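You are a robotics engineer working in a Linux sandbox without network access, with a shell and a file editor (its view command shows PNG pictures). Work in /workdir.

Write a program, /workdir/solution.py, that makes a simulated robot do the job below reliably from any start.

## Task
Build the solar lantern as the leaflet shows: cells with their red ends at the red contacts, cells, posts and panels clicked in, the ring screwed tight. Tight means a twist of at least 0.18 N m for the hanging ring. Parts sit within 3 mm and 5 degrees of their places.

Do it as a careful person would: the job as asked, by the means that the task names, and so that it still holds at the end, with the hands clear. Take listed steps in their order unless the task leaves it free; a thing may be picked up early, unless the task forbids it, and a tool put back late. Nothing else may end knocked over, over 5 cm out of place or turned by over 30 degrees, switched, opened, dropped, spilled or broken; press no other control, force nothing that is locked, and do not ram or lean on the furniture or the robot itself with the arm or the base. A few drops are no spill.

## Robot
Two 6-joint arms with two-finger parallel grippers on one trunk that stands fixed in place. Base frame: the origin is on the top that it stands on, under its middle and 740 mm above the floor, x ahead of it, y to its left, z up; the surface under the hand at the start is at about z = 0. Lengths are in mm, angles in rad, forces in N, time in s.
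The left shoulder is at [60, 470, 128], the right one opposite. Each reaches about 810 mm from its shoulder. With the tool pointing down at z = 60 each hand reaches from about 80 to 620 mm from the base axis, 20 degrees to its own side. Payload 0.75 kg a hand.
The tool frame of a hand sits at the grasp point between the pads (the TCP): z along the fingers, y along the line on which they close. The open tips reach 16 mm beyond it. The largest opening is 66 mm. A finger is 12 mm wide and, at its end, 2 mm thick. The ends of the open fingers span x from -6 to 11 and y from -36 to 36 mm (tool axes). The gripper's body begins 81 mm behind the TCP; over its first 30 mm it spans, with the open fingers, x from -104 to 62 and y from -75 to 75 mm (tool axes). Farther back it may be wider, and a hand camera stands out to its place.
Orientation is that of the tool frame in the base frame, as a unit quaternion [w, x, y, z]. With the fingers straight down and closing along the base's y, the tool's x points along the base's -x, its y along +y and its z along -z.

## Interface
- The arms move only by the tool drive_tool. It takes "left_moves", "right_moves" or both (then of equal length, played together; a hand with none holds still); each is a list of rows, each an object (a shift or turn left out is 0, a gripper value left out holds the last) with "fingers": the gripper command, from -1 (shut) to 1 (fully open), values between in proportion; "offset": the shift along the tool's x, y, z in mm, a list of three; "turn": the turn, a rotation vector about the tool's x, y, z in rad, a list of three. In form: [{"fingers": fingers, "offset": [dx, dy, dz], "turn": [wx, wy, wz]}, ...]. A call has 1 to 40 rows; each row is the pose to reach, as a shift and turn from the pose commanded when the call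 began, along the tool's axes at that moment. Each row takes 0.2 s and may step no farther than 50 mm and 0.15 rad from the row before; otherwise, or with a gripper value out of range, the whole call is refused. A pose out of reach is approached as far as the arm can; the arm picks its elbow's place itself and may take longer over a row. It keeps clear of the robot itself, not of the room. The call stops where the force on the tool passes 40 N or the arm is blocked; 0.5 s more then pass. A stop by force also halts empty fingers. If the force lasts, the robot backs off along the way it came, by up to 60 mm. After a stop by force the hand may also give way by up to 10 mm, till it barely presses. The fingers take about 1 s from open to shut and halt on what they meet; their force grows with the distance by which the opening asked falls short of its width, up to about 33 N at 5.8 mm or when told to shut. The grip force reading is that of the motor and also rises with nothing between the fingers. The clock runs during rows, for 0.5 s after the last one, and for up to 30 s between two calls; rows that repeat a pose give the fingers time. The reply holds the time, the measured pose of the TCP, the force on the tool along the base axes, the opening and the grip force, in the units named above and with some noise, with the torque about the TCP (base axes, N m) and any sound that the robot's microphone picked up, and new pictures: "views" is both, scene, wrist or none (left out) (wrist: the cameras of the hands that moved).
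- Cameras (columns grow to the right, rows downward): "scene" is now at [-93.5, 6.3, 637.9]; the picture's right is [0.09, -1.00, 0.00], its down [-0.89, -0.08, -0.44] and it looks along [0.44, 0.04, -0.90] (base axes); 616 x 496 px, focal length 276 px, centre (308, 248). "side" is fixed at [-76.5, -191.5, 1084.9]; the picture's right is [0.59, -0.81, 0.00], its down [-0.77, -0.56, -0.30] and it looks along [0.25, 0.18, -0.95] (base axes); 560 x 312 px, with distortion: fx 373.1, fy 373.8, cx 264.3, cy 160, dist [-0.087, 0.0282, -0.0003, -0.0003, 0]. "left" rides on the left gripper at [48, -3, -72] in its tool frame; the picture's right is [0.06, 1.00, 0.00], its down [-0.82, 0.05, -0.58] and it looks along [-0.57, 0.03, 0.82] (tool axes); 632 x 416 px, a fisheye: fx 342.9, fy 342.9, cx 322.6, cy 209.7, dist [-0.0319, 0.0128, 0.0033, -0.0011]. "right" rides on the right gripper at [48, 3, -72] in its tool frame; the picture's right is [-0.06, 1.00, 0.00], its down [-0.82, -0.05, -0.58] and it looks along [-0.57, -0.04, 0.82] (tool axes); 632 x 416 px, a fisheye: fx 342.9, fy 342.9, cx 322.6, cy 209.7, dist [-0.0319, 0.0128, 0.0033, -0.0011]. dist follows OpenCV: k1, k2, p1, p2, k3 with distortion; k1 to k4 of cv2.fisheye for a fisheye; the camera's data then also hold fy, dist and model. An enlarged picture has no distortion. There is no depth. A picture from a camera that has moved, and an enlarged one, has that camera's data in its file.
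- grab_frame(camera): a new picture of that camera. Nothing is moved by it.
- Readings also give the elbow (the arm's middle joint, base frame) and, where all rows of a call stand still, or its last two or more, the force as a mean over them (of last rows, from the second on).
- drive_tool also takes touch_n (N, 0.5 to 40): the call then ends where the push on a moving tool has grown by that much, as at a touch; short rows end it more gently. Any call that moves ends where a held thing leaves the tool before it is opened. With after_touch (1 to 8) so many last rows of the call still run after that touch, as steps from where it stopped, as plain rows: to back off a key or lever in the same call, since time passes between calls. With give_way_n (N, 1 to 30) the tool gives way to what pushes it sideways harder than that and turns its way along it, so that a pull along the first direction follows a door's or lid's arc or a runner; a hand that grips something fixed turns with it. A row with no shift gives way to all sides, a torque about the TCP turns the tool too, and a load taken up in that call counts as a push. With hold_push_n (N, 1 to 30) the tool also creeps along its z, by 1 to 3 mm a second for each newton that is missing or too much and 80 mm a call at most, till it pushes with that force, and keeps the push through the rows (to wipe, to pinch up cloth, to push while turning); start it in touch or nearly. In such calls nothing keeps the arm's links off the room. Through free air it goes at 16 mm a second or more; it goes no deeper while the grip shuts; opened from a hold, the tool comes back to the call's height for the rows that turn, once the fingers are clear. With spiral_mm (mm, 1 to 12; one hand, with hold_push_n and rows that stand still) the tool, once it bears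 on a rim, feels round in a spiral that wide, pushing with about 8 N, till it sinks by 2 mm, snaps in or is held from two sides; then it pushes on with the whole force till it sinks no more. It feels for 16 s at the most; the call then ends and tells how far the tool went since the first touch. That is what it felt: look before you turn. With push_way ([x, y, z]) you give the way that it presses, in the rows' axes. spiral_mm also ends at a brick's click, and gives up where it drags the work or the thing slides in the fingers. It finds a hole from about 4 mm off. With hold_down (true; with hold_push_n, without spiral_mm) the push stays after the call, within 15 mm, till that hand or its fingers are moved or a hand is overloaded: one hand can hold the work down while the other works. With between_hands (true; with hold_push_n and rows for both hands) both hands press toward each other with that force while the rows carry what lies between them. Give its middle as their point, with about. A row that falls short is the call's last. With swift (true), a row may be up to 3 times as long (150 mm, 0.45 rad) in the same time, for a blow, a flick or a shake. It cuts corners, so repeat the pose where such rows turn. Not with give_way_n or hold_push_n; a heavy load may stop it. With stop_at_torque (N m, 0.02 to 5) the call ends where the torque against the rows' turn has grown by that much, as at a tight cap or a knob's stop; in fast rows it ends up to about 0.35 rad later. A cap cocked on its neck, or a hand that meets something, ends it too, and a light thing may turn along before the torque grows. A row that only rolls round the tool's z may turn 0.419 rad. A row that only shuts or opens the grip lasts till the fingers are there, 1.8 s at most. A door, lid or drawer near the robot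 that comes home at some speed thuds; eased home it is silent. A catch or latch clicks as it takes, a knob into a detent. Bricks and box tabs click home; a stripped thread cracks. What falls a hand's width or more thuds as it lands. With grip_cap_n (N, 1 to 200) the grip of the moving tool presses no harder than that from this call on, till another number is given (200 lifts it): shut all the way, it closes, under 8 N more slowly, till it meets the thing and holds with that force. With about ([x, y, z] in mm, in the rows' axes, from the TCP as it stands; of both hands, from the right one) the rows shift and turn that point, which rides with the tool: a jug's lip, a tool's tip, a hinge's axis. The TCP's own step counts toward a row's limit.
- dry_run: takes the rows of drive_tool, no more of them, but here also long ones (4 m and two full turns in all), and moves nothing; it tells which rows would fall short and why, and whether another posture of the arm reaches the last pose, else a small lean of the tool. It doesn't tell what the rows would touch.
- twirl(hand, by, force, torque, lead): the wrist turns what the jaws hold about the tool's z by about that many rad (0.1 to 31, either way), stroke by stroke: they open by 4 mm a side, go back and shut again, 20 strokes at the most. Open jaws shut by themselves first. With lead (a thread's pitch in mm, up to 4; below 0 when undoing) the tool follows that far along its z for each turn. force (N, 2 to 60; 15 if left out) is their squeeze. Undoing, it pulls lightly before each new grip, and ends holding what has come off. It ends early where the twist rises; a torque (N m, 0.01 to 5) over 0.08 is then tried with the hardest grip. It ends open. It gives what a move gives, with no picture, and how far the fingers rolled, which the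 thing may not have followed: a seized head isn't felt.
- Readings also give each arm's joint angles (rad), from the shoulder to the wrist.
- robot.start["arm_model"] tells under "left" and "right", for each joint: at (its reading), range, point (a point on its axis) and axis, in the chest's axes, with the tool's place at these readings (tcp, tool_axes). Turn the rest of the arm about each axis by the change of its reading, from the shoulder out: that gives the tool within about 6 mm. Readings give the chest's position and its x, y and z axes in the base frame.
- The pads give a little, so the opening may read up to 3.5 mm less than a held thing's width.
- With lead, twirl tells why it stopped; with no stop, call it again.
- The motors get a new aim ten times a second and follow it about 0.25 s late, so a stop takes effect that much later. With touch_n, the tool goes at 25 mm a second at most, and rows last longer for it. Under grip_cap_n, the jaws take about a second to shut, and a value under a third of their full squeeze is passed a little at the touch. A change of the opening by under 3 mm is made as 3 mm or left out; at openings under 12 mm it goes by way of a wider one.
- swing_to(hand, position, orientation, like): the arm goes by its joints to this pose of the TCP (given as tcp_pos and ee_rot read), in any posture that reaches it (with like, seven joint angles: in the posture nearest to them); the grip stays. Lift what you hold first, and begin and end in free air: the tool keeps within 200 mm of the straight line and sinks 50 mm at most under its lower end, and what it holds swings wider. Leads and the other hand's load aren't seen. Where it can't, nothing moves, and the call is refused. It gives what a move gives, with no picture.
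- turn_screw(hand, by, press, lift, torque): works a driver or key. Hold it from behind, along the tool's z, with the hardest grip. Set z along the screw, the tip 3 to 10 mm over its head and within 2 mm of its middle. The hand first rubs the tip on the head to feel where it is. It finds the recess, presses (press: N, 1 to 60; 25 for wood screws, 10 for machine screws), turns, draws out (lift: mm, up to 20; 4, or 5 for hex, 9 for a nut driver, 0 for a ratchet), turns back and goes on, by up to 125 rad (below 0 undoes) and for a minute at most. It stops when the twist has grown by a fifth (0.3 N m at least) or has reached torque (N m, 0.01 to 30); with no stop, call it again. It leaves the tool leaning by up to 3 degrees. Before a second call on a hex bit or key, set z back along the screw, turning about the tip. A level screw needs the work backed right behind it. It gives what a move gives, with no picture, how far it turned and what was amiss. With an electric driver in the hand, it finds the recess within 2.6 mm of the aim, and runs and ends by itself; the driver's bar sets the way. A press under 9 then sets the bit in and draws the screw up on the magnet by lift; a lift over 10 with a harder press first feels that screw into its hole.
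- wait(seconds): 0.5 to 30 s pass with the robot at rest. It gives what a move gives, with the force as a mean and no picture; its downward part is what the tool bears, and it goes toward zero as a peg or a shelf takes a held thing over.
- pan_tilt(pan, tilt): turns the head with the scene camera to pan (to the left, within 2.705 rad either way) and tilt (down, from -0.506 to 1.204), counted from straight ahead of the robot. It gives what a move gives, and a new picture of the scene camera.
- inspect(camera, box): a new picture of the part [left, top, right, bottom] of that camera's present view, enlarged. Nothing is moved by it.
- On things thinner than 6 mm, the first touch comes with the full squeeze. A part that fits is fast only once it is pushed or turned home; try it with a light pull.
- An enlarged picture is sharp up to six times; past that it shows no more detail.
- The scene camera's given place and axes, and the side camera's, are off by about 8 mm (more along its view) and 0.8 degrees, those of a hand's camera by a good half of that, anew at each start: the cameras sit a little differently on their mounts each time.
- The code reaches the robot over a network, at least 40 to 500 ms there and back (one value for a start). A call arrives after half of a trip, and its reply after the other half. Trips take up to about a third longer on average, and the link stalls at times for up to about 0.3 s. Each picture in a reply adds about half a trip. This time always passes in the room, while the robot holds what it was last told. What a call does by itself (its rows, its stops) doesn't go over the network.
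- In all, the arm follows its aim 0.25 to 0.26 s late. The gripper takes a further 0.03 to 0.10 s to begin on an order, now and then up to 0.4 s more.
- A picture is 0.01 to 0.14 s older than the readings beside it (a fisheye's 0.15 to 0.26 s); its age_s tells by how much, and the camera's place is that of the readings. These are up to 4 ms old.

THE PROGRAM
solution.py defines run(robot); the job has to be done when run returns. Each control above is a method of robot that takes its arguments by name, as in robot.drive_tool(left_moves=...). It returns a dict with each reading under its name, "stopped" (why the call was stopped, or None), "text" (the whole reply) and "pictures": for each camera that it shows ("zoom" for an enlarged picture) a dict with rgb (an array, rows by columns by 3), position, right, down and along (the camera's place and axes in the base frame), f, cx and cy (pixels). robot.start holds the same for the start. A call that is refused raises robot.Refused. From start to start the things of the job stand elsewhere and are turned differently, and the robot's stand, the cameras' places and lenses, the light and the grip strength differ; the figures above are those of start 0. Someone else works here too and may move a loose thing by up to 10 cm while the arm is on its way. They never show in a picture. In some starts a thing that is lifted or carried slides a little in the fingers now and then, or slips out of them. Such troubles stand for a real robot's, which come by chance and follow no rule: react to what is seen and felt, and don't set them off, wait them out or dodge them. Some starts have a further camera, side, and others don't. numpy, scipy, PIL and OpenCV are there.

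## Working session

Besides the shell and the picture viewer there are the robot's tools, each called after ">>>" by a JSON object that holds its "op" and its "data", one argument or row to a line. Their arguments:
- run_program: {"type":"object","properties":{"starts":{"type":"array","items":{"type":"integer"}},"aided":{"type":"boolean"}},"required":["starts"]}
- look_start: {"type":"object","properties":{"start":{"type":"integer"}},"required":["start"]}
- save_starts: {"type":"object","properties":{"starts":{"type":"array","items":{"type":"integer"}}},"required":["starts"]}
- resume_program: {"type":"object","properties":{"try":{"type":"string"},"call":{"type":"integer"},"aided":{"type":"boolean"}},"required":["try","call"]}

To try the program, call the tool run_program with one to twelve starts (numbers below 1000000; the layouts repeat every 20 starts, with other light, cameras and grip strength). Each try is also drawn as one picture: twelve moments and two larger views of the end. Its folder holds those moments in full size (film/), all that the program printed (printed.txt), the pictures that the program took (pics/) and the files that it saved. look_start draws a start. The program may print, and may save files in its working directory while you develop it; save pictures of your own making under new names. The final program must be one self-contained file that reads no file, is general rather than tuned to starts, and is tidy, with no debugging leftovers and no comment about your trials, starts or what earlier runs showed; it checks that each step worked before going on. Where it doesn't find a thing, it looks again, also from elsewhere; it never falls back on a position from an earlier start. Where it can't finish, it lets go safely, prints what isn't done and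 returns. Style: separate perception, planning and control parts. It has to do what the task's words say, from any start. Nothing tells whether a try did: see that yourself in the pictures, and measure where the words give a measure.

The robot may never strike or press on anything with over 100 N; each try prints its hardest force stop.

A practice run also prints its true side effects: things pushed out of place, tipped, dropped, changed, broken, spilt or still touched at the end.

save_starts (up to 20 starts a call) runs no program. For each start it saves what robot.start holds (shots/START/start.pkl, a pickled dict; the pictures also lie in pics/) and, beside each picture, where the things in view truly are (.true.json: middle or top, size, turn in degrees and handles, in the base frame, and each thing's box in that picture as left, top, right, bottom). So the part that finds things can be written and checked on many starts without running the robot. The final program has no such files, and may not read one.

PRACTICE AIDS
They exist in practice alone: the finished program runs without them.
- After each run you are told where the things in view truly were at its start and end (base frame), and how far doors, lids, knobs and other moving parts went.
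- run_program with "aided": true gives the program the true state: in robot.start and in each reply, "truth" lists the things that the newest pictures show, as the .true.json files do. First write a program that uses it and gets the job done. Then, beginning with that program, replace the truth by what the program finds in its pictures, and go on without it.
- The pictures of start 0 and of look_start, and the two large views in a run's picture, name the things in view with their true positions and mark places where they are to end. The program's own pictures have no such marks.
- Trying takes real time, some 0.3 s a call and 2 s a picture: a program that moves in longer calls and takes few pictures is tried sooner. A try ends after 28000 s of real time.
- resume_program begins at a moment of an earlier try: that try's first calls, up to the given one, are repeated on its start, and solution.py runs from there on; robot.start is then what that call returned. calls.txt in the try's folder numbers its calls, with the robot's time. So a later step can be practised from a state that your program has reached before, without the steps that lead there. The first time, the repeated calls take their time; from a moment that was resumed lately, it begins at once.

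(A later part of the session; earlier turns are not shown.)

```bash
cd /workdir && cat src/h_job.py
```

```text
# ---------------------------------------------------------------- the job

PATIENCE = 10           # setbacks in a row before the job is given up
TIGHT = 0.28            # N m more than it takes to run the ring down
PITCH = 1.0             # mm a turn
LIGHT_GRIP, FULL_GRIP = 3.0, 200.0      # N
FIRMEST = 33.0          # N, short of the force at which the arm stops itself
PROBES = [np.zeros(3)] * 2 + [rot_z(a) @ [r, 0, 0] for r in (0.8, 1.5) for a in (0, 180, 90, -90)]


@contextlib.contextmanager
def noting(hand, goal):
    """Keep in mind a pose that a hand fails to get to."""
    try:
        yield
    except Setback:
        hand.failures.append(goal)
        raise


class Builder:
    """Takes the leaflet's steps in turn, and picks up the thread after a setback."""

    def __init__(self, bench):
        self.bench = bench
        self.done = self.setbacks = self.probes = 0
        self.unheard = 0    # clicks that are still owed after all pressing
        self.twists = []

    def build(self):
        while self.done < len(STEPS) and self.setbacks < PATIENCE:
            try:
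                if self.setbacks:
                    self.recover()
                if not self.bench.ready:
                    self.bench.prepare(self.setbacks)
                self.install(*STEPS[self.done])
                self.done, self.setbacks, self.probes = self.done + 1, 0, 0
            except MISHAPS as setback:
                print(f"Step {self.done + 1}: {setback}.")
                self.setbacks += 1

    def finish(self):
        """Set down whatever is still held, and clear the hands."""
        for hand in self.bench.hands:
            for action in (self.put_away, self.withdraw, self.bench.park):
                with contextlib.suppress(*MISHAPS):
                    action(hand)

    def recover(self):
        bench = self.bench
        for hand in bench.hands:
            part = hand.load
            if part and (part is bench.base or self.setbacks % 3 == 0):
                self.give_up_grip(hand)
            if not hand.load:
                self.withdraw(hand)
                bench.park(hand)
            elif self.setbacks > 1 or part.kind in PANES:
                with contextlib.suppress(Setback):
                    self.draw_out(hand)
                    bench.park(hand)
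        if bench.ready:
            bench.find_lantern()
            if not any(hand.load for hand in bench.hands):
                bench.survey(*STEPS[self.done])

    def withdraw(self, hand):
        """Back an empty hand away from whatever it is close to."""
        arm = self.bench.arms[hand]
        if not hand.load and self.bench.room(hand).clearance(hand.pieces(hand.tool.pose)) < 12:
            arm.jaws(hand.width + 6)
            with contextlib.suppress(Setback):
                arm.slide(backed(hand.tool.pose, 30))

    def give_up_grip(self, hand):
        """A pane would topple if it were let go, so it is gripped anew in the hand; any other part is set down."""
        (self.square_up if hand.load.kind in PANES else self.put_away)(hand)

    def put_away(self, hand):
        """Set a held part down on the bare work top."""
        bench, part = self.bench, hand.load
        if part is bench.base:
            self.set_down(hand, flat(*part.pose.p[:2], BASE.rest, part.pose.yaw))
        elif part:
            self.carry(hand, self.resting_place(hand))

    def resting_place(self, hand):
        self.draw_out(hand)
        place = plan_rest(hand, self.bench.room(hand), self.bench.spots(hand.load))
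        if not place:
            raise Setback(f"there is no room to set the {hand.load.kind.name} down")
        return place

    def square_up(self, hand):
        """Press a held pane on the work top in a light grip, so that the fingers slide back to where they should hold it."""
        arm, pane = self.bench.arms[hand], hand.load
        place = self.resting_place(hand)
        grips = [Pose(R=R) @ grip for grip in pane.kind.grips for R in pane.kind.alike]
        grip = min(grips, key=lambda grip: stride(grip, hand.grip))
        arm.travel(self.bench.room(hand), place.raised(10) @ hand.grip)
        arm.slide(place.raised(-2) @ hand.grip, free=False)
        try:
            arm.squeeze(LIGHT_GRIP)
            arm.slide(place.raised(-5) @ grip, 3.0, free=False)
            arm.relax()
        finally:
            arm.squeeze(FULL_GRIP)
        hand.hold(pane, as_gripped(hand, place, grip))
        arm.slide(hand.tool.pose.raised(15))

    def install(self, kind, seat):
        bench = self.bench
        part = bench.seated(kind, seat)
        if not part:
            hand = next((hand for hand in bench.hands if hand.load), None) or self.fetch(kind, seat)
            part = hand.load
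            self.fasten(hand, self.insert(hand, seat))
        elif kind is RING and not self.tight():
            self.fasten(self.regrip(part), part.local)
        self.secure(part)

    def stand_lantern(self):
        """Set the lantern where both hands reach it with ease."""
        bench, base = self.bench, self.bench.base
        stand = plan_stand(base, bench.surroundings(base) + bench.trays)
        if gap(stand, base.pose)[0] < 12 or bench.lantern([ROOF]):
            return
        hand = bench.nearest_hand(base.pose.p)
        room = Room([body for body in bench.fixtures + bench.parts if body is not base])
        grasp = plan_grasp(hand, room, base, ways_to_take(hand, room, base, BASE.grips), stand, 0)
        if grasp:
            self.grasp(base, grasp)
            arm = bench.arms[hand]
            arm.slide(hand.tool.pose.raised(9), free=False)
            arm.slide(stand.raised(9) @ hand.grip, 6.0, free=False)
            self.set_down(hand, stand)
            views = [bench.look(hand, corners_of([base])), bench.scene.view(corners_of([base]))]
            bench.fit_lantern([(view, bench.lantern()) for view in views], 6.0, {})

    def fetch(self, kind, seat):
        """Take up a part, in a grip that serves to fit it. Returns the hand."""
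        bench = self.bench
        self.stand_lantern()
        if not bench.loose(kind):
            bench.search(kind)
        part = min(bench.loose(kind), key=lambda part: abs(part.pose.p[1]))
        if bench.lost.pop(kind, None) is not None and kind not in PANES:
            bench.examine(part)
        for _ in range(3):
            situation = bench.hands, Room(bench.surroundings(part)), part, bench.base.pose @ seat
            grasp = plan_fitting(*situation)
            if grasp:
                self.take(part, grasp)
                return grasp.hand
            detour = plan_detour(*situation, bench.spots(part)) or plan_turn(*situation, bench.spots(part))
            if not detour:
                break
            self.take(part, detour)
            self.carry(detour.hand, detour.put)
        bench.lose(part)
        if self.setbacks and kind not in PANES and not bench.on_lantern(part):
            self.drag(part)
        bench.forget_failures()
        raise Setback(f"there is no way to take the {kind.name} to its seat")

    def regrip(self, part):
        """Take hold of a part where it sits. Returns the hand."""
        bench = self.bench
        grasp = plan_fitting(bench.hands, Room(bench.surroundings(part)), part, part.pose)
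        if not grasp:
            raise Setback(f"there is no way to take hold of the {part.kind.name}")
        self.grasp(part, grasp)
        return grasp.hand

    def grasp(self, part, grasp):
        bench, hand, kind = self.bench, grasp.hand, part.kind
        arm = bench.arms[hand]
        bench.make_way(hand)
        part.local = part.local @ grasp.take
        for _ in range(3):
            with noting(hand, part.pose @ grasp.grip):
                arm.travel(bench.room(hand), backed(part.pose @ grasp.grip, 45))
            arm.jaws(widest(hand, Room(bench.lantern()), kind.width + 12))
            if bench.locate(hand, part) < 10:
                break
        goal = part.pose @ grasp.grip
        with noting(hand, goal):
            if ease(hand, Room(bench.surroundings(part)), taking(kind, goal), 2.0) < 0:
                raise Setback(f"the {kind.name} can't be taken as planned")
            arm.jaws(kind.width + 12)
            arm.slide(backed(goal, 20))
            arm.settle(goal, FINGERTIP)
        grip = as_gripped(hand, part.pose, grasp.grip)
        if not max(kind.width - 5, 0.5) < arm.jaws(0) < kind.width + 2:
            bench.snags.append(Body(snag_shape(), hand.tool.pose))
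            raise Setback(f"the grip missed the {kind.name}")
        hand.hold(part, grip)
        bench.forget_failures()

    def take(self, part, grasp):
        self.grasp(part, grasp)
        for pose in way_out(grasp.hand, part):
            self.bench.arms[grasp.hand].slide(pose)
        self.draw_out(grasp.hand)
        if part.kind not in PANES:
            with contextlib.suppress(Setback):
                self.bench.check_grip(grasp.hand)

    def draw_out(self, hand):
        """Lift a held part straight up till it is clear of everything, as far as the arm reaches."""
        lifts = [hand.tool.pose.raised(rise) for rise in range(headroom(self.bench.room(hand), hand.load), 0, -5)]
        highest = next(filter(hand.reaches, lifts), None)
        if highest:
            self.bench.arms[hand].slide(highest, free=False)

    def carry(self, hand, place):
        self.bench.arms[hand].travel(self.bench.room(hand), place.raised(10) @ hand.grip)
        self.set_down(hand, place)

    def set_down(self, hand, place):
        arm = self.bench.arms[hand]
        arm.slide(place.raised(3) @ hand.grip, free=False)
        arm.slide(place.raised(-3) @ hand.grip, free=False)
        arm.relax()
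        self.let_go(hand, None, Pose([*hand.load.pose.p[:2], place.p[2]], place.R))

    def let_go(self, hand, parent, local):
        arm, part = self.bench.arms[hand], hand.load
        arm.jaws(part.kind.width + (12 if parent is None else SLACK if part.kind.width > 10 else 8))
        hand.load, part.parent, part.local = None, parent, local
        arm.slide(backed(hand.tool.pose, next((way for way in (40, 30) if hand.reaches(backed(hand.tool.pose, way))), 20)))
        arm.jaws(part.kind.width + 25)

    def insert(self, hand, seat):
        """Bring the held part down into its seat. Returns the seat, turned as the part lies in it."""
        bench, kind = self.bench, hand.load.kind
        self.draw_out(hand)
        if kind in PANES:
            bench.show_pane(hand)
        place = plan_approach(hand, bench.room(hand), bench.base.pose @ seat)
        if not place:
            self.give_up_grip(hand)
            raise Setback(f"the {kind.name} can't be fitted as it was held")
        seat = bench.base.pose.inv() @ place
        bench.arms[hand].travel(bench.room(hand), self.over(hand, seat, kind.entry + kind.hover))
        if not any(self.enter(hand, seat) for _ in range(1 if kind in PANES else 3)):
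            raise Setback(f"the {kind.name} doesn't enter")
        if not any(self.lower(hand, seat) for _ in range(3)):
            raise Setback(f"the {kind.name} doesn't go home")
        return seat

    def over(self, hand, seat, height):
        """The tool's pose that holds its part so high over a seat."""
        return (self.bench.base.pose @ seat).raised(height) @ hand.grip

    def height(self, hand, seat):
        """How high the held part is over a seat."""
        return hand.load.pose.p[2] - (self.bench.base.pose @ seat).p[2]

    def size_up(self, hand, seat):
        """From over its seat, see how the part lies in the fingers and where the lantern stands."""
        bench, kind = self.bench, hand.load.kind
        if kind in PANES:
            # Beside the lantern, the pane's lower end shows against the bare work top.
            arm, room, outward = bench.arms[hand], bench.room(hand), bench.base.pose.R @ seat.p * [1, 1, 0]
            beside = [hand.tool.pose.shifted(way) for way in (32 * unit(outward), -2 * outward - 40 * unit(outward))]
            route = next(filter(None, (plan_route(hand, room, pose) for pose in beside)), None)
            if route:
                arm.go(route)
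            bench.check_pane(hand)
            arm.travel(room, self.over(hand, seat, kind.entry + kind.hover))
        else:
            bench.check_grip(hand)
        bench.sight(hand, 3.0, grip_too=kind not in PANES)
        if kind in PANES and self.setbacks % 2 == 0 and bench.in_scene(hand.load) < 0.35:
            raise Setback(f"the {kind.name} has slid in the fingers")

    def enter(self, hand, seat):
        """Aim the held part just over where it meets the lantern, and dip it. Returns whether it went in."""
        bench, kind = self.bench, hand.load.kind
        arm, probe = bench.arms[hand], PROBES[self.probes % len(PROBES)]

        def aim():
            return self.over(hand, seat, kind.entry).shifted(probe), hand.grip.inv().p

        def entered():
            return kind is PANEL or kind.entry - self.height(hand, seat) > (2.8 if kind in (CELL, POST, RING) else 3.9)

        self.size_up(hand, seat)
        for _ in range(3):
            arm.hover(*aim(), 11)
            arm.dip(*aim(), 7)
            if bench.sight(hand, 1.0) < 2.5:
                break
        arm.dip(*aim(), 3.5)
        self.probes += 1
        for depth in (4.5, 7):
            arm.dip(*aim(), -depth)
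            if entered():
                return True
        if kind in ON_THE_ROD:
            arm.stir(hand.grip.inv().p, 2.2)
            if entered():
                return True
        arm.slide(hand.tool.pose.raised(kind.entry + kind.hover - self.height(hand, seat)), free=False)
        return False

    def lower(self, hand, seat):
        """Take a part that has entered down to its seat. Returns whether it got there."""
        arm, kind = self.bench.arms[hand], hand.load.kind
        # A pane is let go just short of its seat, since pushing it there would lever the posts.
        last = 4 if kind in PANES else -3
        stages = [kind.entry - depth for depth in (12, 35, 70) if 20 < kind.entry - depth < self.height(hand, seat)]
        for height in stages + [10] * (kind.entry > 15):
            arm.slide(self.over(hand, seat, height), free=False)
            if kind in ON_THE_ROD and self.height(hand, seat) > height + 3.5:
                arm.stir(hand.grip.inv().p, 2.2)
            if self.height(hand, seat) > height + 6:
                raise Setback(f"the {kind.name} sticks")
        if kind in (DECK, ROOF):
            self.bench.check_grip(hand)
            self.bench.sight(hand, 1.5)
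        arm.slide(self.over(hand, seat, last), free=False)
        # Pictures come without sounds, so nothing may be about to click while they are taken.
        arm.relax()
        self.bench.sight(hand, 1.5)
        return self.height(hand, seat) < kind.proud

    def fasten(self, hand, seat):
        """Click or screw the held part in, as it needs, and let go of it."""
        bench, part = self.bench, hand.load
        try:
            if part.kind is RING:
                self.screw(hand)
            elif part.kind in (CELL, POST) and bench.link.clicks <= self.clicks_due():
                self.press_home(hand, hand.grip.inv().p, part.kind.click)
        finally:
            if hand.load:
                pose = bench.base.pose.inv() @ part.pose
                self.let_go(hand, bench.base, flat(0, 0, pose.p[2], pose.yaw) if part.kind is RING else seat)

    def clicks_due(self):
        return sum(part.kind.click > 0 for part in self.bench.lantern()) - self.unheard

    def press_home(self, hand, point, hardest):
        """Press ever harder till a click is heard."""
        arm, link = self.bench.arms[hand], self.bench.link
        start, snaps, drift = hand.tool.pose(point), link.snaps, np.zeros(2)
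        for force in np.arange(6, hardest + 1, 4):
            felt = arm.press(force, point, -1.5 * drift)
            drift = (hand.tool.pose(point) - start)[:2]
            if link.snaps > snaps or felt > FIRMEST or np.linalg.norm(drift) > 4:
                break
        arm.relax()

    def secure(self, latest):
        """If a click is owed, press on the fits till it is heard; the part that was put in last comes first."""
        bench, link = self.bench, self.bench.link
        fits = [part for part in bench.lantern() if part is latest and part.kind.click or part.kind is POST]
        for part in sorted(fits, key=lambda part: np.linalg.norm(part.centre - latest.centre)) * 2:
            if link.clicks < self.clicks_due():
                self.push(part)
        if link.clicks < self.clicks_due() and latest.kind.click and self.setbacks < 4:
            latest.attach(None)
            raise Setback(f"the {latest.kind.name} doesn't click")
        self.unheard += self.clicks_due() - link.clicks

    def push(self, part):
        """Press on a part, or on what covers it, with the shut fingertips."""
        bench = self.bench
        hand = self.touch(summit(bench.lantern(), part.centre))
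        if hand:
            if bench.link.clicks < self.clicks_due():
                self.press_home(hand, FINGERTIP, part.kind.click)
            bench.arms[hand].slide(hand.tool.pose.raised(25))

    def drag(self, part):
        """Draw a part that lies in a tight corner into the open, with the shut fingertips on it or in its hollow."""
        bench = self.bench
        middle = part.pose(HOOP) if part.kind is RING else part.centre
        point = summit([part], middle)
        if point is None:
            point = np.r_[middle[:2], max(corners_of([part])[:, 2].min(), 0) + 3]
        for way in ways_to_drag(part, bench.surroundings(part) + bench.trays)[:4]:
            hand = self.touch(point, way)
            if hand:
                bench.arms[hand].drag(way)
                bench.arms[hand].slide(hand.tool.pose.raised(25))
                return

    def touch(self, point, way=np.zeros(3)):
        """Set the shut fingertips of a hand on a point, with room to go some way from there. Returns the hand, or None."""
        bench = self.bench
        for hand in sorted(bench.hands, key=lambda hand: np.linalg.norm(hand.tool.pose.p - point)):
            arm = bench.arms[hand]
            bench.make_way(hand)
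            arm.jaws(0)
            pose = plan_push(hand, bench.room(hand), point, way)
            if pose:
                with noting(hand, pose):
                    arm.travel(bench.room(hand), pose.raised(20))
                    arm.settle(pose.raised(5), FINGERTIP)
                    arm.slide(pose.raised(-2), free=False)
                return hand
        return None

    def rise(self):
        """By how much the ring's twist has grown over what it takes to run it down."""
        return self.twists[-1] - np.median(self.twists) if self.twists else 0.0

    def tight(self):
        return self.rise() > TIGHT

    def screw(self, hand):
        """Run the ring down, half a turn to a stroke, and tighten it while pressing the lantern to the work top."""
        arm, start = self.bench.arms[hand], hand.load.pose.p[2]
        turned = bearing = pressed = 0.0
        while not self.tight():
            if turned > 9 * 2 * np.pi or bearing > 2.4:
                raise Setback("the ring doesn't get tight")
            if arm.roll_left() < 0.1:
                self.wind_back(hand, start - PITCH * turned / (2 * np.pi))
                pressed = 0.0
            force, step = (12 + 4 * min(self.setbacks, 3), 0.3) if self.rise() > 0.08 else (4, 0.8)
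            if force > pressed:
                arm.press(force, hand.grip.inv().p)
                pressed = force
            step = min(step, arm.roll_left())
            self.twists.append(arm.roll(step, pause=5))
            turned, bearing = turned + step, (bearing + step) * (self.rise() > 0.12)
        arm.relax()
        self.bench.find_lantern()

    def wind_back(self, hand, height):
        """Open, turn back by half a turn, and take the ring again, upright over the lantern's axis."""
        bench, arm, ring = self.bench, self.bench.arms[hand], hand.load
        arm.relax()
        arm.jaws(50)
        arm.roll(-np.pi)
        bench.follow_lantern()
        place = flat(*bench.base.pose.p[:2], height, ring.pose.yaw)
        hand.hold(ring, RING.grips[0])
        arm.settle(place @ hand.grip, FINGERTIP)
        arm.jaws(0)


def run(robot):
    builder = Builder(Bench(robot))
    builder.build()
    builder.finish()
    undone = [kind.name for kind, _ in STEPS[builder.done:]]
    if undone:
        print("Not done: " + ", ".join(undone) + ".")
    if builder.unheard > 0:
        print(f"{builder.unheard} of the click fits did not take.")
    if not undone and builder.unheard <= 0:
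        print("The lantern is built.")
```

```bash
cd /workdir && sed -n 95,420p src/e_kin.py
```

```text
    @property
    def grip(self):
        """The tool's pose in the frame of the part that it holds."""
        return (self.pinch.local @ self.load.local).inv()

    def update(self, q, width):
        self.q, self.width = q, width
        self.tool.local = self.pose_at(q)
        for s, finger in zip(SIDES, self.fingers):
            finger.local = Pose([0, s * width / 2, 0])

    def hold(self, part, grip):
        self.load, self.pinch.local = part, PINCH
        part.parent, part.local = self.pinch, PINCH.inv() @ grip.inv()

    def drop(self):
        """The load has gone; till it is seen again it is taken to lie below."""
        part, pose = self.load, self.load.pose
        self.load, part.parent, part.local = None, None, flat(*pose.p[:2], part.kind.rest, pose.yaw)

    def pose_at(self, q):
        return self.chain.pose(q + self.offsets)

    def joints_for(self, pose, near=None):
        """The motor angles that put the tool at this pose, or None."""
        true = self.chain.solve(pose, None if near is None else near + self.offsets)
        return None if true is None else true - self.offsets

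    def leeway(self, q):
        """How far, in rad, a posture is from the joints' limits, a straight elbow or wrist, the wall and the mast."""
        if q is None:
            return -1.0
        points, limits = self.chain.walk(q + self.offsets)[1], self.chain.limits
        forearm = np.linspace(points[2], points[4], 5)
        mast = np.linalg.norm(np.cross(forearm - MAST.p, MAST.R[:, 2]), axis=1).min()
        spare = min(points[2][1] - ELBOW_LIMIT, mast - 110)
        return min(*(q - limits[:, 0]), *(limits[:, 1] - q), (q[2] - 0.4) / 3, q[4] - 0.3, spare / 300)

    def reaches(self, pose):
        """Whether the tool can get to a nearby pose."""
        return self.leeway(self.joints_for(pose, self.q)) > -0.04

    def pieces(self, pose, width=None, loaded=True):
        """The shapes and poses of the gripper, and of its load, with the tool at this pose."""
        width = self.width if width is None else width
        pieces = [(self.tool.shape, pose), (self.camera.shape, pose @ self.camera.local)]
        pieces += [(finger.shape, pose @ Pose([0, s * width / 2, 0])) for s, finger in zip(SIDES, self.fingers)]
        if loaded and self.load:
            pieces.append((self.load.shape, pose @ self.grip.inv()))
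        return pieces

    def imagined(self, pose, width, part=None, grip=None):
        """A copy of this hand at another pose, to plan with."""
        ghost = copy.copy(self)
        ghost.q, ghost.width = self.joints_for(pose), width
        ghost.pinch, ghost.load = Body(), part and Body(part.shape, grip.inv())
        return ghost

    def azimuth(self, point):
        """The direction, in degrees, from the shoulder to a point."""
        return np.degrees(np.arctan2(point[1] - self.foot[1], point[0] - self.foot[0]))


# ---------------------------------------------------------------- planning: room, routes and grips

FOOT_RIM = 118.0
WORK_PLACE = np.array([205.0, 25.0, BASE.rest])
BETWEEN_JAWS = np.array([1, 0, 1, 0, 1, 0])     # the ways in which a held part can slide and swing
SLACK = 2.5     # how far the jaws open to let go
SIDESTEPS = [np.zeros(3)] + [rot_z(a) @ [r, 0, 0] for r in (25, 55, 110) for a in (180, 135, -135, 0, 90, -90, 45, -45)]


class Room:
    """Everything that a hand has to keep clear of."""

    def __init__(self, bodies):
        self.things = [(body.shape, body.pose.inv(), body.centre, body.pose(body.shape.skin)) for body in bodies]

    def clearance(self, pieces, enough=15.0):
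        least = enough
        for shape, pose in pieces:
            corners, centre, into_piece = pose(shape.vertices), pose(shape.centre), pose.inv()
            low, high = corners.min(0) - enough, corners.max(0) + enough
            least = min(least, corners[:, 2].min())
            for other, into_other, middle, skin in self.things:
                if np.linalg.norm(middle - centre) < shape.radius + other.radius + enough:
                    near = skin[((skin > low) & (skin < high)).all(1)]
                    if len(near):
                        least = min(least, shape.clearance(into_piece(near)).min())
                    least = min(least, other.clearance(into_other(corners)).min())
        return least


def stride(a, b):
    """The length of a step between two poses, with a turn counted at 200 mm a radian."""
    distance, angle = gap(a, b)
    return max(distance, 200 * np.radians(angle))


def straight(hand, q, goal):
    """Postures along a straight line from posture q to a pose; None if it leaves the arm's reach."""
    start, path = hand.pose_at(q), [q]
    for share in np.linspace(0, 1, int(stride(start, goal) / 8) + 2)[1:]:
        path.append(hand.joints_for(start.toward(goal, share), path[-1]))
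        if path[-1] is None:
            return None
    return path


def by_joints(start, end):
    """Postures between two others."""
    return list(np.linspace(start, end, int(np.abs(end - start) @ [30, 25, 20, 12, 12, 7]) + 3))


def passable(hand, room, path, margin):
    return (all(hand.leeway(q) > min(0, hand.leeway(hand.q)) - 0.02 for q in path)
            and all(room.clearance(hand.pieces(hand.pose_at(q))) >= margin for q in path))


def plan_route(hand, room, goal):
    """Postures from the present one to the goal, with as wide a berth as can be had; None if there are none."""
    return next(filter(None, (route_over(hand, room, goal, margin) for margin in (12.0, 7.0, 4.0))), None)


def route_over(hand, room, goal, margin):
    """Up as far as need be, across, and down."""
    ends = [hand.q, hand.joints_for(goal)]
    if hand.leeway(ends[1]) < 0:
        return None
    poses = [hand.pose_at(q) for q in ends]

    def climb(q, pose, height):
        least = min(margin, room.clearance(hand.pieces(pose)) - 1.5)
        for aside in SIDESTEPS:
            above = pose.shifted(rot_z(hand.azimuth(pose.p)) @ aside).raised(max(0, height - pose.p[2]))
            if passable(hand, room, [hand.joints_for(above, q)], margin):
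                path = straight(hand, q, above)
                if path and passable(hand, room, path[1:-1], least):
                    return path
        return None

    lowest = min(pose.p[2] for pose in poses)
    for height in np.arange(lowest, max(lowest + 100, 360), 25):
        up = climb(ends[0], poses[0], height)
        down = up and climb(ends[1], poses[1], height)
        if down:
            across = by_joints(up[-1], down[-1])
            if passable(hand, room, across, margin - 1):
                return up + across[1:-1] + down[::-1]
    return None


def plan_escape(hand, room, goal):
    """A route for a hand that can't climb straight from where it is: it first swings a little way by its joints."""
    least = min(7.0, room.clearance(hand.pieces(hand.tool.pose)) - 1.5)
    steps = np.random.default_rng(0).normal([0, -0.1, 0, 0, 0, 0], [0.08, 0.1, 0.15, 0.12, 0.2, 0.2], (300, 6))
    hops = (by_joints(hand.q, hand.q + step) for step in sorted(steps, key=lambda step: -hand.pose_at(hand.q + step).p[2]))
    for hop in itertools.islice((hop for hop in hops if passable(hand, room, hop[1:], least)), 6):
        ghost = copy.copy(hand)
        ghost.q = hop[-1]
        onward = plan_route(ghost, room, goal)
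        if onward:
            return hop + onward[1:]
    return None


def ease(hand, room, stations, brush=0.0):
    """How well the hand fits at each (pose, opening) of a list: more is better, below 0 it doesn't.

    It may brush things by so many mm."""
    q, leeway = None, 0.25
    for pose, _ in stations:
        q = hand.joints_for(pose, q)
        leeway = min(leeway, hand.leeway(q))
        if leeway < 0.02 - 0.008 * brush:
            return -1.0
    clearance = brush + min(room.clearance(hand.pieces(pose, width, loaded=False), 8.0) for pose, width in stations)
    return -1.0 if clearance < 0.2 else 1 + np.sqrt(clearance) + 4 * leeway - 0.15 * abs(q[3]) - 0.05 * abs(q[5])


def headroom(room, part):
    """How far a part has to rise to be clear of everything."""
    return next((h for h in range(0, 160, 10) if room.clearance([(part.shape, part.pose.raised(h))]) > 4), 0)


def way_out(hand, part):
    """The tool's poses that lift a part. One that lies under the rim of the arm's foot is tipped up and drawn out first."""
    tool, skin = hand.tool.pose, part.pose(part.shape.skin)
    reach = np.linalg.norm(skin[:, :2] - hand.foot[:2], axis=1)
    if reach.min() > FOOT_RIM or skin[:, 2].max() > 35:
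        return [tool.raised(25)]
    along = unit(part.pose.R[:, 0] * [1, 1, 0])
    along *= np.sign(along @ (part.centre - hand.foot))
    heel = Pose(skin[reach.argmin()])
    turn = np.cross(along, [0, 0, 1]) * 8 / (along @ (tool(FINGERTIP) - heel.p))
    tipped = (heel @ Pose(R=rot(turn)) @ heel.inv() @ tool).raised(2)
    drawn = tipped.shifted(along * (FOOT_RIM - reach.min() + 2))
    return [tipped, drawn, Pose(drawn.p, tool.R).raised(20)]


def backed(pose, distance):
    return pose @ Pose([0, 0, -distance])


def as_gripped(hand, place, grip):
    """The grip that a hand gets, from where it is, on a part at some place: the jaws align the part with their faces."""
    return grip.nudged((place @ grip).twist_to(hand.tool.pose) * BETWEEN_JAWS)


def widest(hand, room, least):
    """How far the jaws can open where they are."""
    return next((w for w in np.arange(WIDEST, least, -6) if room.clearance(hand.pieces(hand.tool.pose, w)) > 5), least)


def taking(kind, tool):
    """The (pose, opening) pairs that a hand goes through to take a part."""
    wide = min(kind.width + 12, WIDEST)
    return [(tool, wide), (tool.raised(25), kind.width), (backed(tool, 20), wide), (backed(tool, 45), WIDEST)]


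def putting(kind, tool, entry):
    loose = kind.width + SLACK
    return [(tool, loose), (backed(tool, 15), loose), (backed(tool, 40), loose), (tool.raised(entry + kind.hover), kind.width)]


def untried(hand, pose):
    """Whether a pose differs from those that the hand has failed to get to."""
    return all(stride(pose, old) > 30 for old in hand.failures)


def ranked(hand, room, options, brush=0.0):
    """Those of the (choice, stations) options that fit, as (ease, choice), the easiest first."""
    eased = [(ease(hand, room, stations, brush), choice) for choice, stations in options]
    return sorted([entry for entry in eased if entry[0] >= 0], key=lambda entry: -entry[0])


def ways_to_put(hand, room, kind, grip, place, entry, brush=0.0):
    """The poses in which a part, so gripped, can be put in a place."""
    poses = [place @ Pose(R=R) for R in kind.alike]
    return ranked(hand, room, [(pose, putting(kind, pose @ grip, entry)) for pose in poses], brush)


@dataclass
class Grasp:
    hand: Hand
    grip: Pose      # the tool in the part's frame
    take: Pose      # the turn that relabels the part's frame before it is taken
    put: Pose       # where the part is to end


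def ways_to_take(hand, room, part, grips):
    """For each of the grips that a hand can get on a part: (grip, ease, the turn that relabels the part's frame)."""
    def options(grip):
        tools = [(Pose(R=R), part.pose @ Pose(R=R) @ grip) for R in part.kind.alike]
        return [(turn, taking(part.kind, tool)) for turn, tool in tools if untried(hand, tool)]

    best = [(grip, ranked(hand, room, options(grip))) for grip in grips]
    return [(grip, *takes[0]) for grip, takes in best if takes]


def plan_grasp(hand, room, part, takes, place, entry):
    """The best of a hand's ways to take a part that also puts it in a place, or None."""
    kind, grasps = part.kind, []
    for grip, taking_ease, turn in takes:
        for putting_ease, put in ways_to_put(hand, room, kind, grip, place, entry)[:1]:
            awkward = 0.02 * (180 - grip.lean) + 0.1 * np.linalg.norm(grip(FINGERTIP)[:2])
            grasps.append((taking_ease + putting_ease - awkward, Grasp(hand, grip, turn, put)))
    for _, grasp in sorted(grasps, key=lambda entry: -entry[0]):
        lift = max(25, headroom(room, part))
        laden = hand.imagined((part.pose @ grasp.take @ grasp.grip).raised(lift), kind.width, part, grasp.grip)
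        if laden.q is not None and plan_route(laden, room, (grasp.put @ grasp.grip).raised(entry + kind.hover)):
            return grasp
    return None


def plan_fitting(hands, room, part, seat):
    """A grasp that takes a part to its seat, or None."""
    nearest = sorted(hands, key=lambda hand: np.linalg.norm(hand.foot - [seat.p, part.pose.p], axis=1).sum())
    kind = part.kind
    grips = kind.spare if part.toppled and kind in (COLUMN, POST) else kind.grips
    grasps = (plan_grasp(hand, room, part, ways_to_take(hand, room, part, grips), seat, kind.entry) for hand in nearest)
    return next(filter(None, grasps), None)


def plan_approach(hand, room, seat):
    """The seat, turned so that the part in the hand can be brought to it with the most ease; None if it can't."""
    kind = hand.load.kind
    if kind is RING and hand.grip.lean < 170:
        return None     # it has to turn with the wrist
    ways = [wound_back(hand, pose) if kind is RING else pose
            for _, pose in ways_to_put(hand, room, kind, hand.grip, seat, kind.entry, 2.0)]
    return next((pose for pose in ways if plan_route(hand, room, pose.raised(kind.entry + kind.hover) @ hand.grip)), None)


def relayings(hands, room, part, grips, rests, spots):
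    """The grasps that set a part down on one of the spots, in one of its ways of resting."""
    takes = {hand: ways_to_take(hand, room, part, grips) for hand in hands}
    for spot, hand, rest, turn in itertools.product(spots, hands, rests, (0, 35, -35, 90)):
        grasp = plan_grasp(hand, room, part, takes[hand], flat(*spot, 0, hand.azimuth(spot) + turn) @ rest, 0)
        if grasp:
            yield grasp


def plan_detour(hands, room, part, seat, spots):
    """A grasp that stands a part on one of the spots, from where a new grasp takes it to its seat.

    A spot is preferred from which that works even if the part is set down a little amiss."""
    kind, narrow = part.kind, None
    for grasp in relayings(hands, room, part, kind.grips + kind.spare, kind.upright, spots):
        if plan_fitting(hands, room, Part(kind, grasp.put), seat):
            if all(plan_fitting(hands, room, Part(kind, grasp.put @ flat(4 * s, 4 * t, 0, 6 * s)), seat) for s in SIDES for t in SIDES):
                return grasp
            narrow = narrow or grasp
    return narrow


def plan_turn(hands, room, part, seat, spots):
    """A grasp that lays a toppled part down anew, so that it can be righted."""
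    for grasp in relayings(hands, room, part, part.kind.sideways if part.toppled else [], part.kind.falls, spots[::3]):
        laid = Part(part.kind, grasp.put)
        if plan_fitting(hands, room, laid, seat) or plan_detour(hands, room, laid, seat, spots[::3]):
            return grasp
    return None
```

```bash
cd /workdir && sed -n 1,200p src/g_bench.py
```

```text
# ---------------------------------------------------------------- the bench: what stands where

HEAD_POSES = [(0, 1.15), (0.15, 1.05), (-0.15, 1.2)]
# Camera's side (from the direction of reach), tilt and distance of the looks that calibrate an arm.
CALIBRATION_LOOKS = [(180, 0, 300), (140, 25, 280), (90, 15, 250), (50, -20, 260), (-20, -45, 240), (-70, -15, 250),
                     (-110, 20, 250), (-170, 30, 250)]
SCENE_PLAY = spread(0.7, 1, 0.02, 0.03)     # how far the scene camera may disagree with a hand's
SURE = 0.45     # the share of an outline that a picture has to bear out


def in_grip(kind, slide=1.5, yaw=1.5):
    """How far a part may lie between the fingers from where it is believed to lie."""
    return np.r_[slide, 0.4, slide, np.radians([1.0, 1.8 * slide * kind.swing, yaw])]


class Bench:
    """The robot's knowledge of the work top, and the looks that keep it true."""

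    def __init__(self, robot):
        self.link = Link(robot)
        self.hands = self.link.hands
        self.arms = {hand: Arm(self.link, hand) for hand in self.hands}
        self.eyes = {hand: Camera(self.link, hand.side, hand.camera) for hand in self.hands}
        self.fixtures = [Body(foot_shape(), Pose(hand.foot)) for hand in self.hands] + [Body(mast_shape())]
        self.scene = self.calibration = self.base = None
        self.parts, self.trays, self.ready = [], [], False
        self.snags = []     # where the fingers have met something unseen
        self.lost = {}      # for a kind of part, where one was last believed to be

    def everything(self):
        return self.fixtures + self.parts + [body for hand in self.hands for body in hand.bodies]

    def lantern(self, kinds=None):
        return [part for part in self.parts if self.base in part.chain() and (kinds is None or part.kind in kinds)]

    def loose(self, kind=None):
        return [part for part in self.parts if part.parent is None and part is not self.base and kind in (None, part.kind)]

    def seated(self, kind, seat):
        """The part that sits in a seat, or None."""
        return next((part for part in self.lantern([kind]) if np.linalg.norm((part.local.p - seat.p)[:2]) < 1), None)

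    def on_lantern(self, part):
        return (np.abs(self.base.pose.inv()(part.centre)[:2]) < BASE.shape.vertices[:, :2].max(0)).all()

    def missing(self):
        """The kinds of the parts that are yet to be found."""
        missing = [kind for kind, _ in STEPS]
        for part in self.parts:
            if part.kind in missing:
                missing.remove(part.kind)
        return missing

    def surroundings(self, part):
        """All that stands on the work top, but for one part and what it bears. The trays are in the way only of low grips."""
        return [body for body in self.fixtures + self.parts + self.snags + self.trays * part.toppled if part not in body.chain()]

    def forget_failures(self):
        self.snags = []
        for hand in self.hands:
            hand.failures = []

    def spots(self, part):
        return bare_spots(part, self.surroundings(part) + self.trays)

    def room(self, hand):
        return Room([body for body in self.everything() if hand.tool not in body.chain()])

    def park(self, hand):
        place = hand.foot * [0, 0.9, 0] + [340, 0, 240]
        if np.linalg.norm(hand.tool.pose.p - place) > 40:
            self.arms[hand].travel(self.room(hand), Pose(place, hand_down(hand.azimuth(place) + 180)))

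    def make_way(self, hand):
        for other in self.hands:
            if other is not hand:
                self.park(other)

    def look(self, hand, points=None, margin=12):
        """A picture by a hand's camera, once the arm has come to rest."""
        self.link.call("wait", seconds=0.5)
        return self.eyes[hand].view(points, margin)

    def tiles(self):
        """Enlarged pictures by the scene camera that cover the work top."""
        return [self.scene.view(np.vstack([oblong((-40, 340), (y - 170, y + 170), z) for z in (0, 100)]), 0)
                for y in (-250, 0, 250)]

    def prepare(self, attempt):
        """Calibrate the cameras and the arms on the larger parts, and find the rest."""
        self.make_way(None)
        pan, tilt = HEAD_POSES[attempt % len(HEAD_POSES)]
        picture = self.link.call("pan_tilt", pan=pan, tilt=tilt)["pictures"]["scene"]
        self.scene = Camera(self.link, "scene", Body(local=camera_pose(picture)))
        self.calibration = Calibration(self.hands, self.scene.body)
        self.parts, self.fixtures = [], self.fixtures[:3]
        self.scene.balance([200, 0, 0], self.everything())
        self.parts = find_parts(self.tiles(), [BASE, DECK, ROOF], self.everything(), doubt=12)
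        self.base = next((part for part in self.parts if part.kind is BASE), None)
        if not self.base:
            raise Setback("the base is not in sight")
        for part in self.parts:
            self.calibration.add(None, self.scene.view(corners_of([part])), part, self.everything())
        self.calibration.solve()
        leaflet = find_parts([self.scene.view()], [LEAFLET], self.everything(), doubt=4)
        if not leaflet and attempt < len(HEAD_POSES):
            raise Setback("the leaflet is not in sight")
        self.fixtures += leaflet
        for hand in self.hands:
            self.calibrate(hand, attempt)
        tiles = self.tiles()
        for part in self.parts:
            if not self.still_there(tiles, part):
                raise Setback(f"the {part.kind.name} moved while the arms were calibrated")
        self.parts += find_parts(tiles, self.missing(), self.everything())
        sides = [[part for part in self.loose() if part.pose.p[1] * side > 0] for side in SIDES]
        self.trays = [tray_under(parts) for parts in sides if parts]
        self.ready = True

    def calibrate(self, hand, attempt):
        Fit({hand.camera: spread(4, 4, 0.3, 0.3)}, hand.bodies).acquire(self.look(hand), hand.fingers, 40, play=3)
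        self.calibration.add_fingers(hand)
        sure = max(SURE, 0.64 - 0.04 * attempt)
        for look in np.roll(CALIBRATION_LOOKS, -attempt, axis=0):
            self.take_bearing(hand, self.base, sure, *look)
        for part in self.loose():
            if abs(part.pose.p[1] - hand.foot[1]) < 350:
                self.take_bearing(hand, part, sure, -150, -10, 220)
        self.park(hand)
        misses = [miss for s, miss in zip(self.calibration.sightings, self.calibration.solve()) if s.hand is hand]
        if len(misses) < 5 or np.median(misses) > 3:
            raise Setback(f"the {hand.side} arm's sightings don't agree")

    def take_bearing(self, hand, landmark, sure, yaw, tilt, distance):
        """Add a hand's look at a landmark to the calibration, if the hand can get there."""
        point = landmark.pose([0, 0, 45])
        route = plan_route(hand, self.room(hand), gaze(hand, point, hand.azimuth(point) + yaw, tilt, distance))
        if not route or not self.arms[hand].attempt(route):
            return
        known = sum(s.hand is hand for s in self.calibration.sightings)
        if known == 0:
            self.eyes[hand].balance(point, self.everything())
        placed = landmark.local
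        if known < 3:
            Fit({hand.tool: spread(25, 25, 4, 4)}, self.everything()).acquire(self.look(hand), [landmark], 110, tries=5)
            landmark.place(hand.pose_at(hand.q) @ hand.tool.pose.inv() @ landmark.pose)
            hand.update(hand.q, hand.width)
        view = self.look(hand, corners_of([landmark]), 20)
        fit = Fit({landmark: spread(4, 4, 0.7, 1)}, self.everything()).refine([(view, [landmark])], 4.0)
        seen = fit.support()[0] > sure
        if seen:
            self.calibration.add(hand, view, landmark, self.everything())
        landmark.local = placed
        if seen and self.calibration.solve().max() > 6:
            self.calibration.sightings.pop()
            self.calibration.solve()

    def track(self, views, bodies, frame, near, far, reach, variants=()):
        """Fit a frame near where it is believed to be, or up to reach mm off if that suits the pictures clearly better.

        Returns how well the first picture bears it out."""
        searches = [(near, ())] + [(far, (view, bodies, reach * view.scale(bodies[0]), variants, 2)) for view in views]
        searches.append((near, (views[0], bodies, 6 * views[0].scale(bodies[0]), (), 2, 1.2)))
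        best, share, found = -1.0, 0.0, frame.local
        for deviations, search in searches:
            fit = Fit({frame: deviations, self.scene.body: SCENE_PLAY}, self.everything())
            if search:
                fit.acquire(*search)
            fit.refine([(view, bodies) for view in views], 1.0 if search else 1.7 * near[:3].max())
            merit, support = sum(fit.merit(view) for view in views), fit.support(view=views[0])[0]
            if merit > best + 0.06 and not (search and fit.strain() > (8 if support > 0.9 > 2 * share else 3.5)):
                best, share, found = merit, support, frame.local
            fit.restore(fit.priors)
            if share > 0.93:
                break
        frame.local = found
        return share

    def watch(self, hand, part, margin):
        """Pictures of a part by a hand's camera and by the scene camera."""
        return [self.look(hand, corners_of([part]), margin), self.scene.view(corners_of([part]), 15)]

    def locate(self, hand, part, lean=3):
        """Fit a part that the hand is about to take, and that may lean by some degrees. Returns how far off it was."""
        believed = part.local
        near, far = standing(part, 2.4, 0.4, 4), standing(part, 12, *((0.8, 12) if part.kind in PANES else (3 + lean, 12, lean)))
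        if self.track(self.watch(hand, part, 35), [part], part, near, far, 20) < 0.55:
            part.local = believed
            if part in self.loose():
                self.lose(part)
            raise Setback(f"the {part.kind.name} is not where it was seen")
        return gap(believed, part.local)[0]

    def check_grip(self, hand):
        """Fit the part in a hand."""
        believed, kind = hand.pinch.local, hand.load.kind
        swings = [(hand.pinch, np.radians([0, 0, 0, 0, angle * kind.swing, 0])) for angle in (-14, -7, 7, 14)]
        if self.track(self.watch(hand, hand.load, 30), [hand.load], hand.pinch, in_grip(kind), in_grip(kind, 5, 3), 10, swings) < 0.35:
```

```bash
cd /workdir && grep -n "class Calibration" -A75 src/*.py | cut -d- -f3- | head -110; cat t_r.py | head -40
```

```text
src/d_find.py:57:class Calibration:
    """Finds the joints' offsets and the cameras' mounts from sightings of things that lie flat."""

    def __init__(self, hands, scene):
        self.hands, self.scene = hands, scene
        self.given = [hand.mount for hand in hands] + [scene.local]
        self.values = np.zeros(30)
        self.apply(self.values)
        self.sightings, self.tips = [], []

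    def add(self, hand, view, landmark, others):
        """Fit a landmark that is closely placed already, and keep what the view says of it."""
        fit = Fit({landmark: spread(30, 30, 4, 4)}, others)
        before = fit.state()
        fit.refine([(view, [landmark])], 0.8)
        covariance = fit.covariance + np.diag(spread(0.25, 0.35, 0.2, 0.08) ** 2)
        self.sightings.append(Sighting(hand, hand and hand.q, landmark, view.camera.pose.inv() @ landmark.pose,
                                       np.linalg.cholesky(np.linalg.inv(covariance)).T))
        fit.restore(before)

    def add_fingers(self, hand):
        """Keep where the hand's camera, as it is mounted now, sees the fingertips."""
        tips = FINGERTIP + [[0, s * WIDEST / 2, 0] for s in SIDES]
        self.tips.append((hand, tips, hand.camera.local.inv()(tips)))

    def apply(self, values):
        for hand, given, own in zip(self.hands, self.given, values[:24].reshape(2, 12)):
            hand.offsets, hand.camera.local = own[:6], given.nudged(own[6:])
            hand.update(hand.q, hand.width)
        self.scene.local = self.given[2].nudged(values[24:30])

    def solve(self):
        """Returns each sighting's miss, in standard deviations."""
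        landmarks = list({s.landmark: None for s in self.sightings})
        starts = [flat(*part.pose.p[:2], part.kind.rest, part.pose.yaw) for part in landmarks]
        arm = np.r_[np.full(6, 0.04), spread(4, 5, 0.5, 0.5)]
        scale = np.r_[arm, arm, spread(8, 14, 0.9, 0.9), np.tile([60, 60, 0.3], len(starts))]

        def misses(scaled):
            values = scaled * scale
            self.apply(values)
            for landmark, start, (x, y, yaw) in zip(landmarks, starts, values[30:].reshape(-1, 3)):
                landmark.place(start.nudged([x, y, 0, 0, 0, yaw]))
            rows = []
            for s in self.sightings:
                eye = s.hand.pose_at(s.q) @ s.hand.camera.local if s.hand else self.scene.pose
                rows.append(s.whitening @ s.landmark.pose.twist_to(eye @ s.seen))
            rows += [(hand.camera.local(seen) - tips).ravel() / 0.3 for hand, tips, seen in self.tips]
            return np.concatenate(rows + [scaled])

        result = least_squares(misses, np.r_[self.values, np.zeros(3 * len(starts))] / scale,
                               loss="soft_l1", f_scale=2.0, max_nfev=20, ftol=1e-3)
        rest = misses(result.x)
        self.values = (result.x * scale)[:30]
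        return np.linalg.norm(rest[:6 * len(self.sightings)].reshape(-1, 6), axis=1) / np.sqrt(6)


# ---------------------------------------------------------------- perception: finding things


class Part(Body):
    def __init__(self, kind, pose):
        super().__init__(kind.shape, pose)
        self.kind = kind

    @property
    def toppled(self):
        return bool(self.pose.lean > 45)


def likeness(tones, wanted):
    """From 0 to 1, how like the wanted tones these are."""
    chroma = 0.13 + 0.3 * np.linalg.norm(wanted[..., 1:], axis=-1)
    miss = tones - wanted
    brightness = np.where(miss[..., 0] < 0, 0.42, 0.3)     # shadows darken
    return np.exp(-0.5 * ((miss[..., 0] / brightness) ** 2 + (miss[..., 1:] ** 2).sum(-1) / chroma ** 2))
exec(open('/workdir/off.py').read()); LOG=lambda *a:None
job=state('057_start142','15r1'); b=job.bench; ring=b.loose(RING)[0]; seat=b.base.pose@STEPS[15][1]
h=b.hands[1]
print(np.degrees(h.offsets), h.chain.limits)
for tilt in (0,-2,2,-4,4):
    grip=RING.grips[0].nudged(np.r_[0,0,0,0,np.radians(tilt),0])
    q=h.joints_for(ring.pose.raised(25)@grip); h.update(q,4); h.hold(ring,grip); room=b.room(h)
    ways=ways_to_put(h,room,RING,h.grip,seat,RING.entry,2.0)
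    print(tilt,h.grip.lean,[(round(e,2),ps(p)) for e,p in ways])
    for e,p in ways:
        w=wound_back(h,p); goal=w.raised(RING.entry+RING.hover)@h.grip; q=h.joints_for(goal)
        print('   ',ps(w),q,h.leeway(q),bool(plan_route(h,room,goal)))
    h.load=None; ring.parent=None; ring.local=flat(90,-80,0,-94)
```

```bash
cd /workdir && sed -n 200,349p src/g_bench.py
```

```text
        if self.track(self.watch(hand, hand.load, 30), [hand.load], hand.pinch, in_grip(kind), in_grip(kind, 5, 3), 10, swings) < 0.35:
            hand.pinch.local = believed
            raise Setback(f"the {kind.name} is not seen in the fingers")

    def show_pane(self, hand):
        """Hold a pane's face up to the scene camera, and fit it within its plane, as measured from the fingers."""
        believed, pane = hand.pinch.local, hand.load
        route = plan_show(hand, self.room(hand), self.scene.body.pose.p)
        if not route:
            return
        self.arms[hand].go(route)
        self.link.call("wait", seconds=0.5)
        view = self.scene.view(corners_of([pane]), 45)
        Fit({hand.tool: spread(2.5, 2.5, 0.3, 0.3)}, self.everything()).refine([(view, hand.fingers)], 3.0)
        near, far = (in_grip(pane.kind, slide) * (BETWEEN_JAWS + 0.01) for slide in (1.5, 8))
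        swings = [(hand.pinch, np.radians([0, 0, 0, 0, angle, 0])) for angle in range(-35, 36, 5) if angle]
        if self.track([view], [pane], hand.pinch, near, far, 25, swings) < SURE:
            hand.pinch.local = believed
        hand.update(hand.q, hand.width)

    def check_pane(self, hand):
        """Fit the pane in a hand by that hand's camera: first across its plane, then within it."""
        believed, pane = hand.pinch.local, hand.load
        view = self.look(hand, corners_of([pane]), 45)

        def across(play):
            return Fit({hand.pinch: in_grip(pane.kind) * (1.01 - BETWEEN_JAWS)}, self.everything()).refine([(view, [pane])], play)

        across(2.5)
        match_ends(view, pane, hand.pinch)
        if across(1.0).support()[0] < SURE and self.in_scene(pane) < 0.6:
            hand.pinch.local = believed
            raise Setback(f"the {pane.kind.name} is not seen in the fingers")

    def in_scene(self, part):
        """How well the scene camera bears out a part's place."""
        fit = Fit({self.scene.body: SCENE_PLAY}, self.everything()).refine([(self.scene.view(corners_of([part]), 15), [part])], 2.0)
        share = fit.support()[0]
        fit.restore(fit.priors)
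        return share

    def sight(self, hand, play, grip_too=False):
        """Fit the lantern under the part that a hand holds, by that hand's camera and the scene camera.

        Returns by how much that changes the place of the part over the lantern."""
        marks, before = self.lantern(hand.load.kind.marks), self.base.pose.inv() @ hand.load.pose
        bodies = marks + [hand.load]
        points = corners_of(bodies)
        near = points[np.linalg.norm(points - hand.load.pose.p, axis=1) < 70]
        sights = [(self.look(hand, near, 25), bodies if grip_too else marks), (self.scene.view(points), bodies)]
        self.fit_lantern(sights, play, {hand.pinch: in_grip(hand.load.kind) / 2} if grip_too else {})
        return gap(before, self.base.pose.inv() @ hand.load.pose)[0]

    def fit_lantern(self, sights, play, free):
        """Fit the lantern, along with other free frames."""
        self.base.local, mount = flat(*self.base.pose.p[:2], BASE.rest, self.base.pose.yaw), self.scene.body.local
        frames = {self.base: spread(play, 0.5, 0.15, play / 2), self.scene.body: SCENE_PLAY, **free}
        fit = Fit(frames, self.everything())
        for reach in (play, play + 3):
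            if fit.refine(sights, reach).support(self.lantern())[0] >= SURE:
                self.scene.body.local = mount
                return
            fit.restore(fit.priors)
        raise Setback("the lantern is not where it was seen")

    def follow_lantern(self):
        """Fit the lantern by the scene camera, if it has crept by no more than a few millimetres."""
        bodies = self.lantern()
        with contextlib.suppress(Setback):
            self.fit_lantern([(self.scene.view(corners_of(bodies), 20), bodies)], 4.0, {})

    def find_lantern(self):
        """Fit the lantern by the scene camera, though it may have been shifted or turned."""
        bodies, believed = self.lantern(), self.base.local
        turned = yaw_variants(self.base, range(-40, 41, 10))
        for reach in (115, 230):
            view = self.scene.view(corners_of(bodies), 0.45 * reach)
            if self.track([view], bodies, self.base, spread(2.4, 0.5, 0.15, 2), spread(0.6 * reach, 0.5, 0.15, 25), reach, turned) >= SURE:
                return
            self.base.local = believed
        raise Setback("the lantern is not in sight")

    def still_there(self, tiles, part):
        placed = part.local
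        there = confirm(facing(tiles, part), part, self.everything()) > 0.35 and gap(placed, part.local)[0] < 5
        part.local = placed
        return there

    def lose(self, part):
        self.parts.remove(part)
        self.lost[part.kind] = part.centre * [1, 1, 0]

    def survey(self, kind, seat):
        """Find the loose parts that have gone astray, looking first in the seat that is to be filled next."""
        views = self.tiles()
        for part in [part for part in self.loose() if not self.still_there(views, part)]:
            self.lose(part)
        self.check_seat(kind, seat)
        views += [self.scene.view(self.lost[lost] + circle(110, 0)) for lost in set(self.missing()) & set(self.lost)]
        self.parts += find_parts(views, self.missing(), self.everything(), astray=True)

    def check_seat(self, kind, seat):
        """A part that is missing may have dropped into its seat, or nearly so."""
        if kind not in self.missing() or self.seated(kind, seat):
            return
        place = self.base.pose @ seat
        view = self.scene.view(place(kind.shape.vertices), 20)
        trials = [Part(kind, place @ flat(0, 0, 0, yaw)) for yaw in range(0, max(kind.period, 1), 10)]
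        match, part = max(((confirm(view, part, self.everything(), 2), part) for part in trials), key=lambda entry: entry[0])
        if match > 0.55 and np.linalg.norm(part.pose.p - place.p) < 8:
            self.parts.append(part)
            turn = (place.inv() @ part.pose).yaw
            if kind is RING or abs(wrap(turn, max(kind.period, 1))) < 3:
                part.parent, part.local = self.base, seat @ flat(0, 0, 0, turn * (kind is RING))

    def peer_at(self, hand, point):
        """Bring a hand's camera over a point. Returns whether it got there."""
        self.make_way(hand)
        self.arms[hand].jaws(WIDEST)
        poses = (gaze(hand, point, hand.azimuth(point) + yaw, tilt, 250) for yaw, tilt in ((180, 0), (180, 25), (90, 0), (-90, 0)))
        route = next(filter(None, (plan_route(hand, self.room(hand), pose) for pose in poses)), None)
        return bool(route) and self.arms[hand].attempt(route)

    def nearest_hand(self, point):
        return min(self.hands, key=lambda hand: np.linalg.norm(hand.foot - point))

    def examine(self, part):
        """Take a close look at how a stray part lies."""
        hand = self.nearest_hand(part.centre)
        if not self.peer_at(hand, part.centre):
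            return
        self.locate(hand, part, 10)
        if part.toppled:
            view, middle = self.look(hand, corners_of([part]), 25), Pose(part.centre)
            others = [body for body in self.everything() if body is not part]
            same, turned = (Part(part.kind, middle @ flat(0, 0, 0, yaw) @ middle.inv() @ part.pose) for yaw in (0, 180))
            if confirm(view, turned, others, 2, 2) > confirm(view, same, others, 2, 2):
                part.local = turned.local

    def search(self, kind):
        """Look over the work top with the hands' cameras till a loose part of this kind is found."""
        points = [np.array([x, y, 0]) for x in (80, 230) for y in (-330, -190, -60, 60, 190, 330)]
        last = self.lost.get(kind, points[0])
        for point in sorted(points + [last], key=lambda point: np.linalg.norm(point - last)):
            hand = self.nearest_hand(point)
            if self.peer_at(hand, point):
                self.parts += find_parts([self.look(hand)], self.missing(), self.everything(), astray=True)
            if self.loose(kind):
                return
        raise Setback(f"no {kind.name} is to be found")
```

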